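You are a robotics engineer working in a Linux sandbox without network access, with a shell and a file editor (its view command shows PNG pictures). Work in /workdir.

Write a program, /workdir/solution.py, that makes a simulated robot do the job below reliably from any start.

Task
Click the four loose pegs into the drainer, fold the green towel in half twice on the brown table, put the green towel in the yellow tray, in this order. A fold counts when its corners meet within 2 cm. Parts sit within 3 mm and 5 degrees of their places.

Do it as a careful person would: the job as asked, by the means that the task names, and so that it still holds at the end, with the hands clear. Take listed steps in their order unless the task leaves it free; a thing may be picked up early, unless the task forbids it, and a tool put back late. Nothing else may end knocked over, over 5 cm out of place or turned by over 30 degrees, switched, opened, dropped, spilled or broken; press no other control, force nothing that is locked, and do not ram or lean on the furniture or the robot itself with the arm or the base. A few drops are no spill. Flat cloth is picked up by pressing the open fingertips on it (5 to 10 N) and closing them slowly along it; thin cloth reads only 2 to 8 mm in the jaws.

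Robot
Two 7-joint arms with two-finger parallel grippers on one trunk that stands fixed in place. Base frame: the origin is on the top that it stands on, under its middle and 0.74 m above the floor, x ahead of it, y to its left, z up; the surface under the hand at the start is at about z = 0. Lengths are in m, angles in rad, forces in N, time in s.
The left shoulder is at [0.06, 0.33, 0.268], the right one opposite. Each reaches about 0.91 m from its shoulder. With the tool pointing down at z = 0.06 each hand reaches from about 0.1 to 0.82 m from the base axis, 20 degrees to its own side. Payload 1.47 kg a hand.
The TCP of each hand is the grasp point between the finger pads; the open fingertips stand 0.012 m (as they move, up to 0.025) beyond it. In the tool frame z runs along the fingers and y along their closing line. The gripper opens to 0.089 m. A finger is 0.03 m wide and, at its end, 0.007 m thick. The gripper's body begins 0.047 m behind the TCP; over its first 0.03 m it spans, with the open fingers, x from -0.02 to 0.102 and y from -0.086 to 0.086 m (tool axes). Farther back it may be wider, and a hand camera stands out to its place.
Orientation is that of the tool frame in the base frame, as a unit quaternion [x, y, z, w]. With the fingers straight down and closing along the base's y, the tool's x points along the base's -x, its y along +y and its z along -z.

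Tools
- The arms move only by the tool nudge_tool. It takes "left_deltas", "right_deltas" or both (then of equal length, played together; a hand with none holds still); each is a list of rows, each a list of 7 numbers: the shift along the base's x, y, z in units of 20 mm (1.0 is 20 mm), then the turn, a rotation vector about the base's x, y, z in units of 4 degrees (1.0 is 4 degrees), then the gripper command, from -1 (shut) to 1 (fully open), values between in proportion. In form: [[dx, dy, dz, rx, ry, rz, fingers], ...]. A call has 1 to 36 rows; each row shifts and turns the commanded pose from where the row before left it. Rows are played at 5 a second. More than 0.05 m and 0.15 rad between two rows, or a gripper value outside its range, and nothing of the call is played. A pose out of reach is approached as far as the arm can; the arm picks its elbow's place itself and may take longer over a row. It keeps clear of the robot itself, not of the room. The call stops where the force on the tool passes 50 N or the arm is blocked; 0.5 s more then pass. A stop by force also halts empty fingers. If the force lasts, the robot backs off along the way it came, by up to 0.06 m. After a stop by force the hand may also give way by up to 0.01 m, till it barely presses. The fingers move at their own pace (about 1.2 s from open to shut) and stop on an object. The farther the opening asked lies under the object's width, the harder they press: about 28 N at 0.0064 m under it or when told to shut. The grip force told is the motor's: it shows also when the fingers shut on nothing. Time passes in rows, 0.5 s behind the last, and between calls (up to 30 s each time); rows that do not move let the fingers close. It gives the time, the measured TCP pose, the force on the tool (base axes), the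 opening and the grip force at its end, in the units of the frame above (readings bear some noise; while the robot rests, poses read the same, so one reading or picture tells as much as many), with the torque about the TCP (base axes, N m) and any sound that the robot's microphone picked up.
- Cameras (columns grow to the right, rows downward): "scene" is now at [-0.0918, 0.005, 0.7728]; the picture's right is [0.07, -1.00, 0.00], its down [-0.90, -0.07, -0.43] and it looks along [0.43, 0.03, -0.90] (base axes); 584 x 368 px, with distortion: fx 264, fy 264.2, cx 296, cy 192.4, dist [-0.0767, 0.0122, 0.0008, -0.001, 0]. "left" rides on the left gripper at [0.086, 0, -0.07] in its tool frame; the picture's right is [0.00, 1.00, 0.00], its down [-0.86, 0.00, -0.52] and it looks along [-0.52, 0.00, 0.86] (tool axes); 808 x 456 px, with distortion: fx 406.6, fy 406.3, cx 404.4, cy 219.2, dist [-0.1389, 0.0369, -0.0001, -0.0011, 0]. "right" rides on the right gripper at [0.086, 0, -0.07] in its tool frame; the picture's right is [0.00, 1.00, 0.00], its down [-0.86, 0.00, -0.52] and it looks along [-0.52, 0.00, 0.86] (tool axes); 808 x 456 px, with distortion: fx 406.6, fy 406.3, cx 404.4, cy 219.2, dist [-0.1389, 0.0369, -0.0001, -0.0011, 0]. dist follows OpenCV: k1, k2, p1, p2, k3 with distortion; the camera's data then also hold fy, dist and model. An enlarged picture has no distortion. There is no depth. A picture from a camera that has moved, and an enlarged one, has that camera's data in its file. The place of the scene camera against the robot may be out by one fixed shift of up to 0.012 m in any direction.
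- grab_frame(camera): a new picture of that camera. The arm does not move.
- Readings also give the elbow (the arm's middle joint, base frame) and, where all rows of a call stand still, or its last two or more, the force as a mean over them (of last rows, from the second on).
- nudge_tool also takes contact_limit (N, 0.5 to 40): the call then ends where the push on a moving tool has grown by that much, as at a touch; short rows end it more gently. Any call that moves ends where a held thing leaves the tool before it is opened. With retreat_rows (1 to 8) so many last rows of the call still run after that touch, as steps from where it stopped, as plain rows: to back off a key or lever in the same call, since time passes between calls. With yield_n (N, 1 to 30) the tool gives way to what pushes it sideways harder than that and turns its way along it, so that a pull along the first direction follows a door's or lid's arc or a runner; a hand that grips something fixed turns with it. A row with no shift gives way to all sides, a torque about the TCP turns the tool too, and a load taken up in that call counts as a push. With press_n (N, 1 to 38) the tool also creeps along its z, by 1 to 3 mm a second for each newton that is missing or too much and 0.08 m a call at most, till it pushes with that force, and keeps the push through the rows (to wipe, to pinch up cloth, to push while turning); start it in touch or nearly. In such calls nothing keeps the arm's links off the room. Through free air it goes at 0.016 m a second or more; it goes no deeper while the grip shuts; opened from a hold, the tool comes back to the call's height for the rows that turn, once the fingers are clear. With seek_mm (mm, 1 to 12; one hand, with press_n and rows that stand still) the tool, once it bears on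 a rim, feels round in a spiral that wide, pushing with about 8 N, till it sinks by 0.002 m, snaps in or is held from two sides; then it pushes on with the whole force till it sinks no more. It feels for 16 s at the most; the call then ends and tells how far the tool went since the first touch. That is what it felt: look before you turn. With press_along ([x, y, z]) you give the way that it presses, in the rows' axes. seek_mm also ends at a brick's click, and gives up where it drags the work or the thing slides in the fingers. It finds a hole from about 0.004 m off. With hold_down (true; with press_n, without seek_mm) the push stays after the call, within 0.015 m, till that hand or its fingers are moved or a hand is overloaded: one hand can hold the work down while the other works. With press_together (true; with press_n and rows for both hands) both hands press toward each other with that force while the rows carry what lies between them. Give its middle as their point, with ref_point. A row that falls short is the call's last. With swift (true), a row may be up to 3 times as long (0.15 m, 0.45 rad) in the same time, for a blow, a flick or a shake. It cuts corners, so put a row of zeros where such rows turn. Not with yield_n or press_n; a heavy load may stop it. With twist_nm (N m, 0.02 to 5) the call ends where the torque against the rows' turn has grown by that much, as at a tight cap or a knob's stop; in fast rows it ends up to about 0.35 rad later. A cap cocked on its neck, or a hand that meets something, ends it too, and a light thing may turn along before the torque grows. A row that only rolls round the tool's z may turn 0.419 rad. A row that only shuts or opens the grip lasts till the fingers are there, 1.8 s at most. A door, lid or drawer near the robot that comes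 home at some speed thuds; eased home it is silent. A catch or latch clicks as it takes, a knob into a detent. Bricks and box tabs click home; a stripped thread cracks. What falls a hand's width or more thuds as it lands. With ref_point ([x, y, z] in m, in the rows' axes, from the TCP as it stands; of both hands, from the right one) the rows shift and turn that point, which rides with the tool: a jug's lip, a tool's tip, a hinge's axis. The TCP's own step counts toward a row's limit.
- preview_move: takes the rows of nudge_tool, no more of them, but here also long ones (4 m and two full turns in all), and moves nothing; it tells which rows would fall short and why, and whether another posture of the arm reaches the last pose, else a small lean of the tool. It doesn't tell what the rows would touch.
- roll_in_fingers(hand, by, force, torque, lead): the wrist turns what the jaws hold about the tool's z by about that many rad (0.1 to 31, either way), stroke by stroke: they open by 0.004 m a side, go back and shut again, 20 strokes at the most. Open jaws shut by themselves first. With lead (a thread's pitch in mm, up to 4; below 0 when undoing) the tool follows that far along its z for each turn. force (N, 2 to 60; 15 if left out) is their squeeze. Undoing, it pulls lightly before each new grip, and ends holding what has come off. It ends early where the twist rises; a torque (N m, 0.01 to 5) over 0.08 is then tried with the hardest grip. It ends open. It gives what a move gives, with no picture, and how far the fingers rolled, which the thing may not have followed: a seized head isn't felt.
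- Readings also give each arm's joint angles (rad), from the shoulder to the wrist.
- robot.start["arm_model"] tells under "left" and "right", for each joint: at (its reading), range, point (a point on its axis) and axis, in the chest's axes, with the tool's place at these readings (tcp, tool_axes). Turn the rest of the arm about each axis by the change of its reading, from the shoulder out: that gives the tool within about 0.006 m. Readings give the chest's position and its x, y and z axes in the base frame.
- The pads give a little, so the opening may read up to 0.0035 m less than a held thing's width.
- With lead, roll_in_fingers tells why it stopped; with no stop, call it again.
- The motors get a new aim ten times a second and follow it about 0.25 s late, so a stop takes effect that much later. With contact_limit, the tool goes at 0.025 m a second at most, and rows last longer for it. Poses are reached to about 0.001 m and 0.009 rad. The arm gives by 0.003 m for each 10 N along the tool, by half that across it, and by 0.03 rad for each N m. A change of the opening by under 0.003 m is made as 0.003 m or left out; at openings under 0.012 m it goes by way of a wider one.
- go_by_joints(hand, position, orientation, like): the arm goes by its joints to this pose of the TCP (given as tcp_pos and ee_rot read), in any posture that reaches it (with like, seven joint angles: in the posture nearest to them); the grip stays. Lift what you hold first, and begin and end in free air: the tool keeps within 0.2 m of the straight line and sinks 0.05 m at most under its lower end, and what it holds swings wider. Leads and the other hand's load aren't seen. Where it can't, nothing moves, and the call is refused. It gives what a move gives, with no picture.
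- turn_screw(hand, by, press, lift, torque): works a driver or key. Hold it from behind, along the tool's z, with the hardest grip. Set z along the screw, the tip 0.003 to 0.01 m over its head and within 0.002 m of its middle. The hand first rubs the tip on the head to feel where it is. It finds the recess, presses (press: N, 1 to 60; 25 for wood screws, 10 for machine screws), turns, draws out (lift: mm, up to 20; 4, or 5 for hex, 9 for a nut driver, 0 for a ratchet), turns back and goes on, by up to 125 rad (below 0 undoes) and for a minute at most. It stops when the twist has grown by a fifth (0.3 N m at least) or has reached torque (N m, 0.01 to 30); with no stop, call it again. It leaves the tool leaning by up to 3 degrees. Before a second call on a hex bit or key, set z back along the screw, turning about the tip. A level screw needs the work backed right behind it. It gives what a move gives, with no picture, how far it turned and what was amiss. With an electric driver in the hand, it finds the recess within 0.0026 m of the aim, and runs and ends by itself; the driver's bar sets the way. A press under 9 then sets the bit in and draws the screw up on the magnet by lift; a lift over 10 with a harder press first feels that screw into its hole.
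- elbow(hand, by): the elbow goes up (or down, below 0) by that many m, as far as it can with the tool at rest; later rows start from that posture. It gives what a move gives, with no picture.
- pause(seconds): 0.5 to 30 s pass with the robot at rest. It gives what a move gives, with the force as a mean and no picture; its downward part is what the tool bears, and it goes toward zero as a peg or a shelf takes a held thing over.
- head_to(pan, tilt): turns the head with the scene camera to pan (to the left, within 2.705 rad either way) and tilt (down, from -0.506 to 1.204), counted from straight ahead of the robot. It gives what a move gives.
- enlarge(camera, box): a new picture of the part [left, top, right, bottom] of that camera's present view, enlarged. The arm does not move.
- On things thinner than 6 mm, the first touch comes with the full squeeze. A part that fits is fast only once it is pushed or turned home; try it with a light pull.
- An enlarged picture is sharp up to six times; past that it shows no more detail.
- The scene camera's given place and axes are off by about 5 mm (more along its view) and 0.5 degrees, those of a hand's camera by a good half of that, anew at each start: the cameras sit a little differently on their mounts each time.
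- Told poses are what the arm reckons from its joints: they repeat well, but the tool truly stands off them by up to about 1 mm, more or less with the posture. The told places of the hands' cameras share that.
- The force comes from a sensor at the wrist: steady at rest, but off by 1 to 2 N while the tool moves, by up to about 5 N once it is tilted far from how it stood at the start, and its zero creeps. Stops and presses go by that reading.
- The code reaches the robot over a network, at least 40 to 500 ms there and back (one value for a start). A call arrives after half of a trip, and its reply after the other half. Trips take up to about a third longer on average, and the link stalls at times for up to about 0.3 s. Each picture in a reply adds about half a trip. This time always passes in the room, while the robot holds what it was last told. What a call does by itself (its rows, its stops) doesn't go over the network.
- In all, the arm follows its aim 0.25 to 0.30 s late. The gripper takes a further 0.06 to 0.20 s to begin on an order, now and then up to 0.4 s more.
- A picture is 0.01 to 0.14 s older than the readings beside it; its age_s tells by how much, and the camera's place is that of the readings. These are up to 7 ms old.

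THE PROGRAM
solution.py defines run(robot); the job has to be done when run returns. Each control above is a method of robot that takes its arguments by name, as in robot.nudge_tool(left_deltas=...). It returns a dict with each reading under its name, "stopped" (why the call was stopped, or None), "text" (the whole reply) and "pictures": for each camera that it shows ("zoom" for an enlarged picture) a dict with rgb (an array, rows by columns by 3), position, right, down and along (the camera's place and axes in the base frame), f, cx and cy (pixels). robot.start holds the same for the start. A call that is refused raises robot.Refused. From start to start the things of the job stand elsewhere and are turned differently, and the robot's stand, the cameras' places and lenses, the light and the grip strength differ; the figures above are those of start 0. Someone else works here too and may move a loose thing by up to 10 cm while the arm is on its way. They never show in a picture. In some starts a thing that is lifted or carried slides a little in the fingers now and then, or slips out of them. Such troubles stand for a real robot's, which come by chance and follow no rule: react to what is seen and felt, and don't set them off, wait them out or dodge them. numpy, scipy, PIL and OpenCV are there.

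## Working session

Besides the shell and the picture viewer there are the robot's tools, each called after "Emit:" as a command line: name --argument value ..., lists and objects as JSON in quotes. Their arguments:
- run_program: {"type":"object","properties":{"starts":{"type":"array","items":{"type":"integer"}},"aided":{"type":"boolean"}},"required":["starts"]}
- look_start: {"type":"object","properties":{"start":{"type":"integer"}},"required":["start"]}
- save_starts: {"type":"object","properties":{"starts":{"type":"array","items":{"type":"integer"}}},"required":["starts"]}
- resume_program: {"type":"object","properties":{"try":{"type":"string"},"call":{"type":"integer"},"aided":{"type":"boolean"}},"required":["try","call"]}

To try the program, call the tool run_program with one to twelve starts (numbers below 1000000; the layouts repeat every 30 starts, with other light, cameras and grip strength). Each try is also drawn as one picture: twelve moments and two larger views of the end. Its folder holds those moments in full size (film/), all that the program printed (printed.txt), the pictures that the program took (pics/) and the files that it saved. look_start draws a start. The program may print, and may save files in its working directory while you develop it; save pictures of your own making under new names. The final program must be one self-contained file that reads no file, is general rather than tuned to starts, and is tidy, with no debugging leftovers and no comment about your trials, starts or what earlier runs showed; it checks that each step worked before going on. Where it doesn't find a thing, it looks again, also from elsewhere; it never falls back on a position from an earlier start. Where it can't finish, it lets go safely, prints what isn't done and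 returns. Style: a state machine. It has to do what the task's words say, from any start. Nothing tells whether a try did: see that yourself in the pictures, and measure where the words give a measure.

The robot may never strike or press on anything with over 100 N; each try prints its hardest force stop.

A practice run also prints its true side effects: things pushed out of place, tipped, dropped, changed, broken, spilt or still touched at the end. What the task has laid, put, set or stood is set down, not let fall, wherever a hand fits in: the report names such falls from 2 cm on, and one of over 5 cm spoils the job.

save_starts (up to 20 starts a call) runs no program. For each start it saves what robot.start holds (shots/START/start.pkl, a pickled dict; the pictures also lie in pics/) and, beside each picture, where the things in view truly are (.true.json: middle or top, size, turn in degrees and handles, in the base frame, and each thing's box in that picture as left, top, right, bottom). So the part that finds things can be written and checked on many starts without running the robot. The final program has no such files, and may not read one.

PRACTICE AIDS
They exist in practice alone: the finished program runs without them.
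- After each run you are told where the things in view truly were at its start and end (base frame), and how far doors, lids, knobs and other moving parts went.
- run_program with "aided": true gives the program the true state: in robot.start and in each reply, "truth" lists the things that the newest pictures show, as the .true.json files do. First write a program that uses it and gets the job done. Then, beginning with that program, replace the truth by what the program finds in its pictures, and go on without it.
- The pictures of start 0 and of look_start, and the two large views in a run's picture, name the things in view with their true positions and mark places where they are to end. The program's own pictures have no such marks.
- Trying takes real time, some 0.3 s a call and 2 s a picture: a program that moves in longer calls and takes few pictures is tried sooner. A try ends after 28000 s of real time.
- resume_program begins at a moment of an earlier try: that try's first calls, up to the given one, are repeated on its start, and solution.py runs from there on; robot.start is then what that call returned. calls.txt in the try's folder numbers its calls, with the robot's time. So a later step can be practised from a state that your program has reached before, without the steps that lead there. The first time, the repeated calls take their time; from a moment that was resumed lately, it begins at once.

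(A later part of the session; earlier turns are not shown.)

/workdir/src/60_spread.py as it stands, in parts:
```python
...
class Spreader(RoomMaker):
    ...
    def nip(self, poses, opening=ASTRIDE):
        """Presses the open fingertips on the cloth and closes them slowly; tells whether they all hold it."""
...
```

View /workdir/view/a.png

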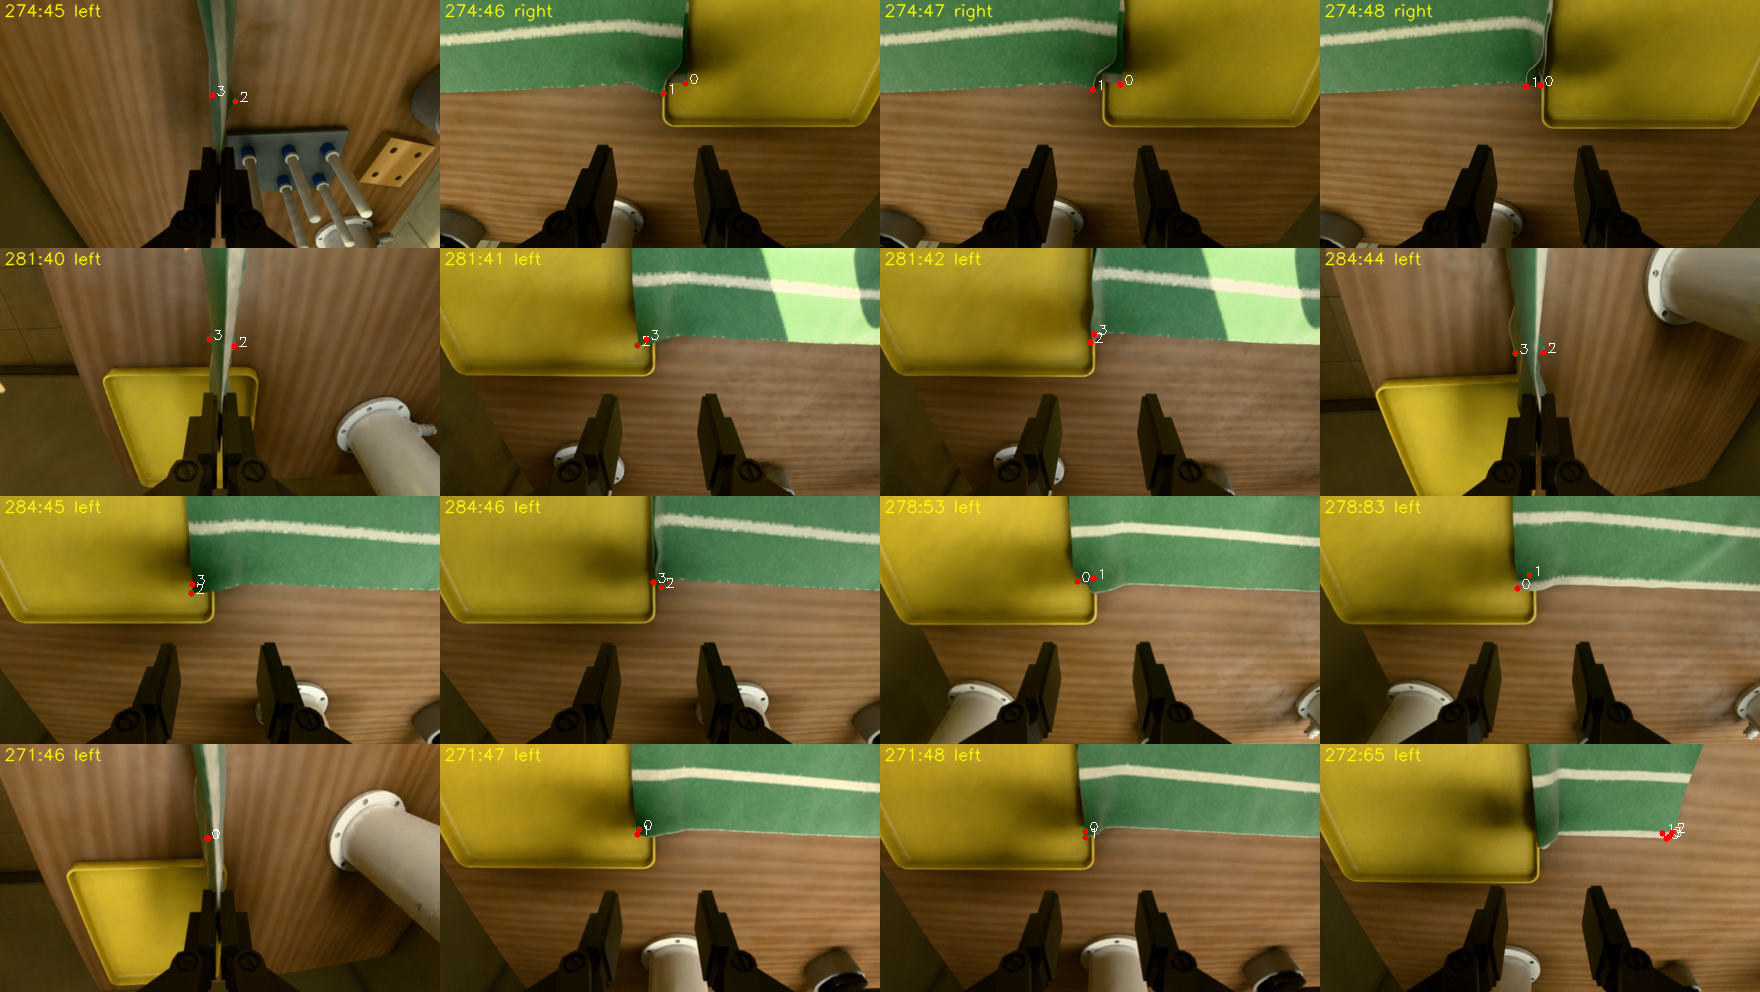

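```bash
cd /workdir/dev; cat > st6.py <<'EOF'
# history of each try by true corner number: nose (n: id, mm from visible tip), hem (h: id, gap), far (f: id, gap); z if raised
import re,glob,sys
for f in sorted(glob.glob(f'/workdir/runs/{sys.argv[1]}*/log.txt')):
    out=[]; on=False
    for l in open(f):
        p=l.split()
        if len(p)<5: continue
        m=re.search(r'true#(\d) (\d+)mm z([\d.]+)',l); z=f'^{float(m[3])*1000:.0f}' if m and float(m[3])>.008 else ''
        if p[3]=='state':
            on|=p[4]=='make_room'
            if on and p[4] in('size_up','take_tail','take_ear','fold_once'): out.append(dict(fold_once='FOLD',size_up='|',take_tail='T',take_ear='E')[p[4]])
        elif p[3]=='corner' and m: out.append(f'n{m[1]}:{m[2]}{z}' if ' inf ' in l else 'h%s:%d%s'%(m[1],round(1000*float(re.search(r'\) (\S+) true',l)[1])),z))
        elif p[3]=='far' and m: out.append('f%s:%d%s'%(m[1],round(1000*float(re.search(r'\] \((\S+)',l)[1])),z))
        elif p[3]=='ironed': out.append('~')
        elif on and p[3]=='nipped': out.append('*')
        elif on and p[3]=='stretch': out.append(f's{float(p[4])*1000:.0f}')
    print(f.split('/')[-2][9:],' '.join(out).replace(' *','*'))
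EOF
python st6.py 065; grep -h -A1 -E " overhang |end held" ../runs/06[345]*/log.txt | grep -c .
```

```text
270 
271 | n0:67* T n2:1* s341 | h1:4^20* T h3:0* s400 E h2:0* s351 | f0:0 f3:0* FOLD
272 | n0:2* T h1:9 ~ h1:4* s312 E | h2:5* T n0:0* s382 E h1:9 ~ h1:5* s316 | h0:0* h3:0* s350 | f2:0 f1:2* FOLD | h2:3* T h0:0* s405 E h1:14 ~ h1:14* s354
274 | h2:0 n2:4* T n0:10^15* s352 | h1:4* h2:1* s346 | f3:0 f0:0* FOLD | h0:0^31* h3:0* s373 | f3:0 f0:0 h0:0* h3:0* s349 | f2:0 f1:20 ~ f1:19 h2:1* T h0:14 ~ h0:4* h0:2* h0:4* s374 E h3:3* s360 | f1:15^17 ~ f1:2^20 f2:0 h2:3* n0:120 T h0:1^19* s364
275 | n2:8* T h1:1^14* s315 | h0:0* T n2:3* n2:2* s385 | h1:0* n3:3 T n2:92^9* s344 | h2:5* h0:3* s404 | h3:1* T h1:1* s406 E h0:0* s350 | f1:0 f2:0* FOLD | n3:17^9* T h0:0* s333
276 | n0:0* T n2:3* s333 | h3:1* T n1:4* s332 | h2:0* n0:2 T n0:48* s384 | h3:2* n0:1 T n0:5^22* s307 | n0:1* T n2:52* s314 | n2:54* T h1:4^17* s317
278 | n0:2* T h2:0* s300 E | n2:2* T n0:1* s402 | h3:0* h1:7^24* s403 E h2:1* s347 | f0:0 f3:1* FOLD | h3:0* T h1:11 ~ h1:5* s355 | f0:0 f3:0 h3:3* h0:0* s348 | f1:9^16 ~ f1:1^19 f2:0* FOLD
280 | n0:19* T h2:17 ~ n2:18* s360 | h1:0^11* T n3:38* s369 | h0:0* h2:6* s413 E | h0:7^9* T h2:5* s355 | h3:0* T h1:17^9 ~ h1:19* h1:18* h1:18* s360 | n2:15* T h0:0^9* s341 E h3:1* s369
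281 | n0:17* T h2:2* s380 E h1:4* s351 | f3:3 f0:0* FOLD | h0:0* h2:0^34* s372 | f3:3 f0:0 h3:2* h1:9 ~ h1:9* s373 | h2:1* h1:12 ~ n1:95 T n1:29* s279 | n3:45* T n1:12^20* s336 | h0:2* T n2:2* s378 E h3:3^10* s350
284 | n2:16 n2:49* T h0:15^23 ~ h0:16^14* s334 | h2:1* h1:1* s350 | f3:1 f0:0* FOLD | h0:0* T h2:15^14 ~ h2:9* s345 | h0:0* n0:2* T n2:2* s359 | h3:0* T n0:24^12* s326 | h2:0* T n0:1* s392 E h1:0* s351
286 | h1:23 ~ h1:0* T | n2:1* T n0:2* s353 | h1:5^10* T n2:6^19* s310 | h3:4* n1:45^17 T n1:82^14* s376 E h0:0* s350 | f2:0 f1:22 ~ f1:22 h2:0* T h0:6* s375 | h3:1* T h1:5^12* s395
297 | n0:100* T | n1:39^9* T n0:8^14* s336 | h1:6* T n3:1* s365 | h0:0* h3:0* s341 | f1:0 f2:0 h1:2* h2:1* s349 | f0:0 f3:0* FOLD
219
```

```bash
cd /workdir/dev; cat ov.py | head -40; cat > st7.py <<'EOF'
# hem hold followed by take_tail: chirality vs hand, tilt of the diagonal lay
import re,glob,sys,numpy as np
rows=[]
for run in sys.argv[1:]:
 for f in sorted(glob.glob(f'/workdir/runs/{run}*/log.txt')):
    last=None; held=None; tail=None
    for l in open(f):
        p=l.split()
        if len(p)<5: continue
        m=re.search(r'corner (\w+) \(\[(.*?)\] \S+ \S+\) \(\[(.*?)\] ([-\d.e]+)(.*?)true#(\d)',l)
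        if m and p[3]=='corner':
            tip,xy,az=np.array(eval(m[2])),np.array(eval(m[3])),float(m[4]); hem=not('inf' in m[5] or 'False' in m[5])
            last=(m[1],hem,np.sign(np.cos(az)*(tip-xy)[1]-np.sin(az)*(tip-xy)[0]),int(m[6]))
        if p[3]=='nipped' and '(left right)' not in l:
            w=float(re.search(r' w \((.*?)\)',l)[1]); nip=last and (*last,w)
        if p[3]=='state' and p[4]=='take_tail': held=nip; v=int(p[2][1:])+1
        if p[3]=='state' and p[4] in('size_up','take_ear'): held=None
        if p[3]=='stretch': s=p[4]; fac='False' not in l.split('}')[0]
        if p[3]=='tilt' and held and held[1] and held[4]<.003:
            side=1 if held[0]=='left' else -1
            print(f.split('/')[-2],'v',v,held[0],'#',held[3],'matched' if held[2]==side else 'opposite','tail #',nip[3],'hem' if nip[1] else 'nose','span',s,'facing',fac,'tilt toward holder %.0f'%(float(p[4])*side))
EOF
python st7.py 063 064 065 | sort -k7,7 -s
```

```text
# ov.py cols size RUN_startS[:from-to] ... : overviews (hand from above, head zoom in open_up) as top views of the patch with true corners
from sv import *; from mont import *; import re
ns=load_src(); ims=[];lab=[]; w=int(sys.argv[2]); only=os.environ.get('ST','').split()
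for a in sys.argv[3:]:
    run,*rg=a.split(':'); R=recs(run); lo,hi=map(int,rg[0].split('-')) if rg else (0,999)
    log=open(rundir(run)+'/log.txt').read(); m=re.search(r' plan (\S+) (\S+)',log); far,mid=(float(m[1]),float(m[2])) if m else (.45,0)
    st={}; s=''
    for l in log.splitlines():
        p=l.split()
        if len(p)>4 and p[3]=='state': st[int(p[2][1:])]=p[4]
    for n,r in R.items():
        if not lo<=n<=hi: continue
        s=([x for k,x in st.items() if k<n] or ['?'])[-1]
        if only and s not in only: continue
        if not ((r['cam']!='scene' and r['tcp'][r['cam']][2]>.39) or (r['zoom'] and s=='open_up' and only)): continue
        v=view_of(ns,r)
        k=.66/w; ys=mid+.33-np.arange(w)*k; xs=far+.08-np.arange(int(w*.66))*k
        Y,X=np.meshgrid(ys,xs); px=v.project(np.stack([X,Y,0*X+.002],-1)).astype(np.float32)
        im=cv2.remap(r['pic']['rgb'][:,:,::-1].copy(),px[...,0],px[...,1],cv2.INTER_AREA)
        for t in r.get('truth') or []:
            if 'own_corners' in t:
                for i,c in enumerate(t['own_corners']):
                    p=(int((ys[0]-c[1])/k),int((xs[0]-c[0])/k))
                    if c[2]<.05: cv2.circle(im,p,2,(0,0,255),-1); cv2.putText(im,str(i),(p[0]+3,p[1]),0,.4,(255,255,255),1)
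        ims.append(im); lab.append(f"{run.split('start')[-1]}:{n} {s}")
cv2.imwrite('/workdir/view/a.png',mont(ims,int(sys.argv[1]),lab)); print(len(ims))
063_start216 v 49 left # 1 matched tail # 3 hem span 0.3869 facing False tilt toward holder 4
063_start217 v 72 right # 1 matched tail # 2 hem span 0.3525 facing True tilt toward holder 9
063_start225 v 41 right # 1 matched tail # 3 hem span 0.4015 facing True tilt toward holder 11
064_start241 v 55 left # 1 matched tail # 3 nose span 0.3828 facing True tilt toward holder 7
064_start244 v 76 right # 0 matched tail # 2 nose span 0.3094 facing True tilt toward holder 1
064_start244 v 83 right # 1 matched tail # 2 nose span 0.3569 facing True tilt toward holder 4
064_start246 v 36 left # 1 matched tail # 2 nose span 0.3209 facing True tilt toward holder 39
064_start248 v 39 right # 1 matched tail # 3 hem span 0.4012 facing True tilt toward holder 11
064_start255 v 43 left # 2 matched tail # 0 nose span 0.3898 facing True tilt toward holder 16
064_start257 v 43 left # 0 matched tail # 2 nose span 0.38 facing True tilt toward holder 7
064_start257 v 64 left # 1 matched tail # 0 hem span 0.3199 facing True tilt toward holder 1
064_start259 v 43 left # 3 matched tail # 1 nose span 0.3772 facing True tilt toward holder 26
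065_start271 v 35 left # 1 matched tail # 3 hem span 0.3996 facing True tilt toward holder 14
065_start272 v 37 left # 2 matched tail # 0 nose span 0.3819 facing True tilt toward holder 24
065_start274 v 88 right # 2 matched tail # 0 hem span 0.3642 facing True tilt toward holder -4
065_start275 v 35 left # 0 matched tail # 2 nose span 0.3851 facing True tilt toward holder 5
065_start275 v 43 left # 1 matched tail # 2 nose span 0.3437 facing True tilt toward holder -2
065_start275 v 54 right # 3 matched tail # 1 hem span 0.4057 facing True tilt toward holder 16
065_start276 v 42 left # 2 matched tail # 0 nose span 0.3839 facing True tilt toward holder 0
065_start276 v 49 left # 3 matched tail # 0 nose span 0.3073 facing False tilt toward holder -7
065_start278 v 64 right # 3 matched tail # 1 hem span 0.3552 facing True tilt toward holder 4
065_start281 v 64 left # 2 matched tail # 1 nose span 0.279 facing True tilt toward holder 5
065_start281 v 76 right # 0 matched tail # 2 nose span 0.3781 facing True tilt toward holder 11
065_start284 v 72 left # 2 matched tail # 0 nose span 0.3922 facing True tilt toward holder 10
065_start286 v 47 left # 3 matched tail # 1 nose span 0.3755 facing True tilt toward holder 20
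063_start214 v 49 right # 3 opposite tail # 1 nose span 0.3647 facing False tilt toward holder -12
063_start216 v 35 left # 3 opposite tail # 1 hem span 0.3691 facing True tilt toward holder -17
063_start216 v 60 left # 2 opposite tail # 0 nose span 0.3475 facing False tilt toward holder -27
063_start224 v 37 left # 3 opposite tail # 1 hem span 0.4009 facing False tilt toward holder -13
063_start224 v 66 left # 0 opposite tail # 3 hem span 0.3808 facing True tilt toward holder 8
063_start225 v 35 right # 0 opposite tail # 2 nose span 0.3572 facing False tilt toward holder -19
063_start239 v 36 right # 1 opposite tail # 3 hem span 0.3847 facing False tilt toward holder -17
064_start240 v 57 left # 2 opposite tail # 0 nose span 0.3983 facing True tilt toward holder 25
064_start244 v 52 right # 2 opposite tail # 2 hem span 0.3819 facing True tilt toward holder -17
064_start244 v 70 right # 0 opposite tail # 3 hem span 0.3734 facing True tilt toward holder -20
064_start246 v 43 left # 3 opposite tail # 1 hem span 0.4025 facing False tilt toward holder -20
064_start253 v 75 right # 3 opposite tail # 2 nose span 0.3786 facing True tilt toward holder 4
064_start253 v 81 right # 1 opposite tail # 3 nose span 0.3738 facing False tilt toward holder -17
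064_start255 v 35 right # 1 opposite tail # 3 nose span 0.3572 facing True tilt toward holder -27
064_start262 v 60 right # 2 opposite tail # 2 nose span 0.3796 facing True tilt toward holder -16
065_start272 v 71 left # 2 opposite tail # 0 hem span 0.4046 facing True tilt toward holder 18
065_start274 v 71 right # 2 opposite tail # 0 hem span 0.3735 facing True tilt toward holder -12
065_start276 v 35 left # 3 opposite tail # 1 nose span 0.3317 facing True tilt toward holder -20
065_start280 v 37 left # 1 opposite tail # 3 nose span 0.3687 facing True tilt toward holder -17
065_start280 v 55 left # 3 opposite tail # 1 hem span 0.3602 facing True tilt toward holder -15
065_start284 v 52 left # 0 opposite tail # 2 hem span 0.3453 facing True tilt toward holder 3
065_start284 v 66 left # 3 opposite tail # 0 nose span 0.3257 facing True tilt toward holder -17
065_start286 v 60 right # 2 opposite tail # 0 hem span 0.3747 facing True tilt toward holder -13
065_start297 v 39 left # 1 opposite tail # 3 nose span 0.3648 facing True tilt toward holder -12
```

```bash
cd /workdir/dev; python st7.py 063 064 065 | grep matched | grep "facing True" | awk '{print $1":"$3"-"$3}' | tail -20 > /tmp/l.txt; python st7.py 063 064 065 | grep matched | grep "facing True" | tail -20 | awk '{printf "%s:%s#%s ", substr($1,10),$4,$6}'; python ov.py 4 450 $(cat /tmp/l.txt)
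```

```text
244:right#0 244:right#1 246:left#1 248:right#1 255:left#2 257:left#0 257:left#1 259:left#3 271:left#1 272:left#2 274:right#2 275:left#0 275:left#1 275:right#3 276:left#2 278:right#3 281:left#2 281:right#0 284:left#2 286:left#3 20
```

View /workdir/view/a.png

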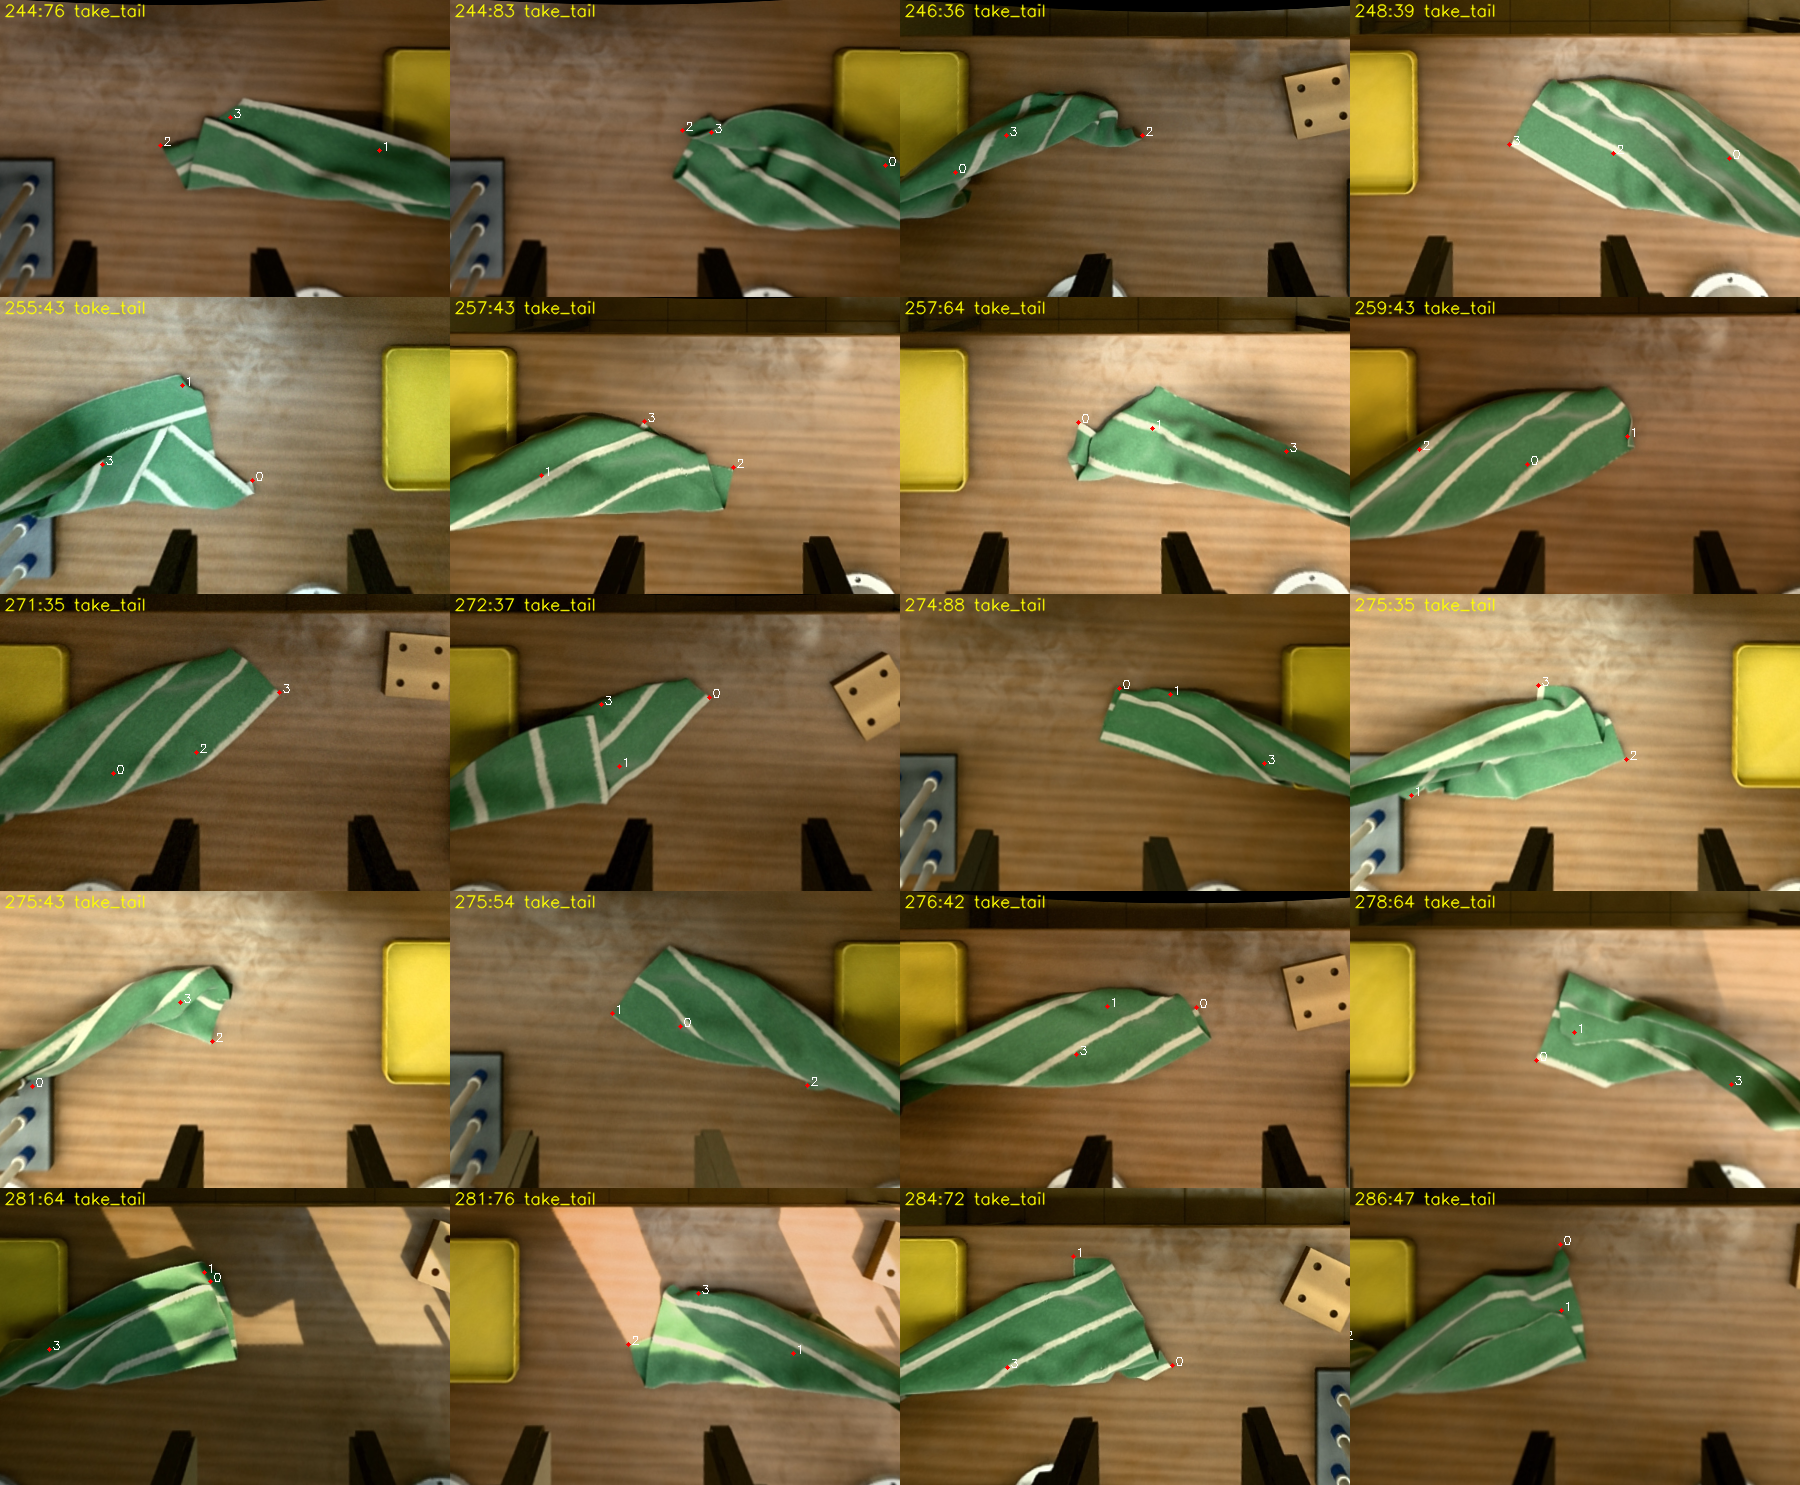

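```bash
cd /workdir/dev; python - <<'EOF' > /tmp/l.txt
import re,glob
out=[]
for f in sorted(glob.glob('/workdir/runs/06[45]*/log.txt')):
    L=open(f).read().splitlines(); n=0
    for k,l in enumerate(L):
        if ' tilt ' in l:
            v=int(l.split()[2][1:]); out.append(f"{f.split('/')[-2]}:{v}-{v+2}"); break
print(' '.join(out))
EOF
ST="size_up take_ear" python ov.py 5 370 $(cat /tmp/l.txt); for f in ../runs/06[45]*/log.txt; do echo -n "$(basename $(dirname $f) | cut -c10-):$(grep -m1 ' tilt ' $f | awk '{print $5}') "; done
```

```text
23
240:-80.9 241:5.937 244:2.402 246:25.21 248:16.16 250:12.89 253:-11.64 255:-6.655 257:5.7 259:32.11 262:-17.08 267:20.37 270: 271:-19.39 272:-27.06 274:12.27 275:-31.17 276:22.89 278:27.47 280:20.11 281:21.44 284:-0.964 286:-11.1 297:29.5 
```

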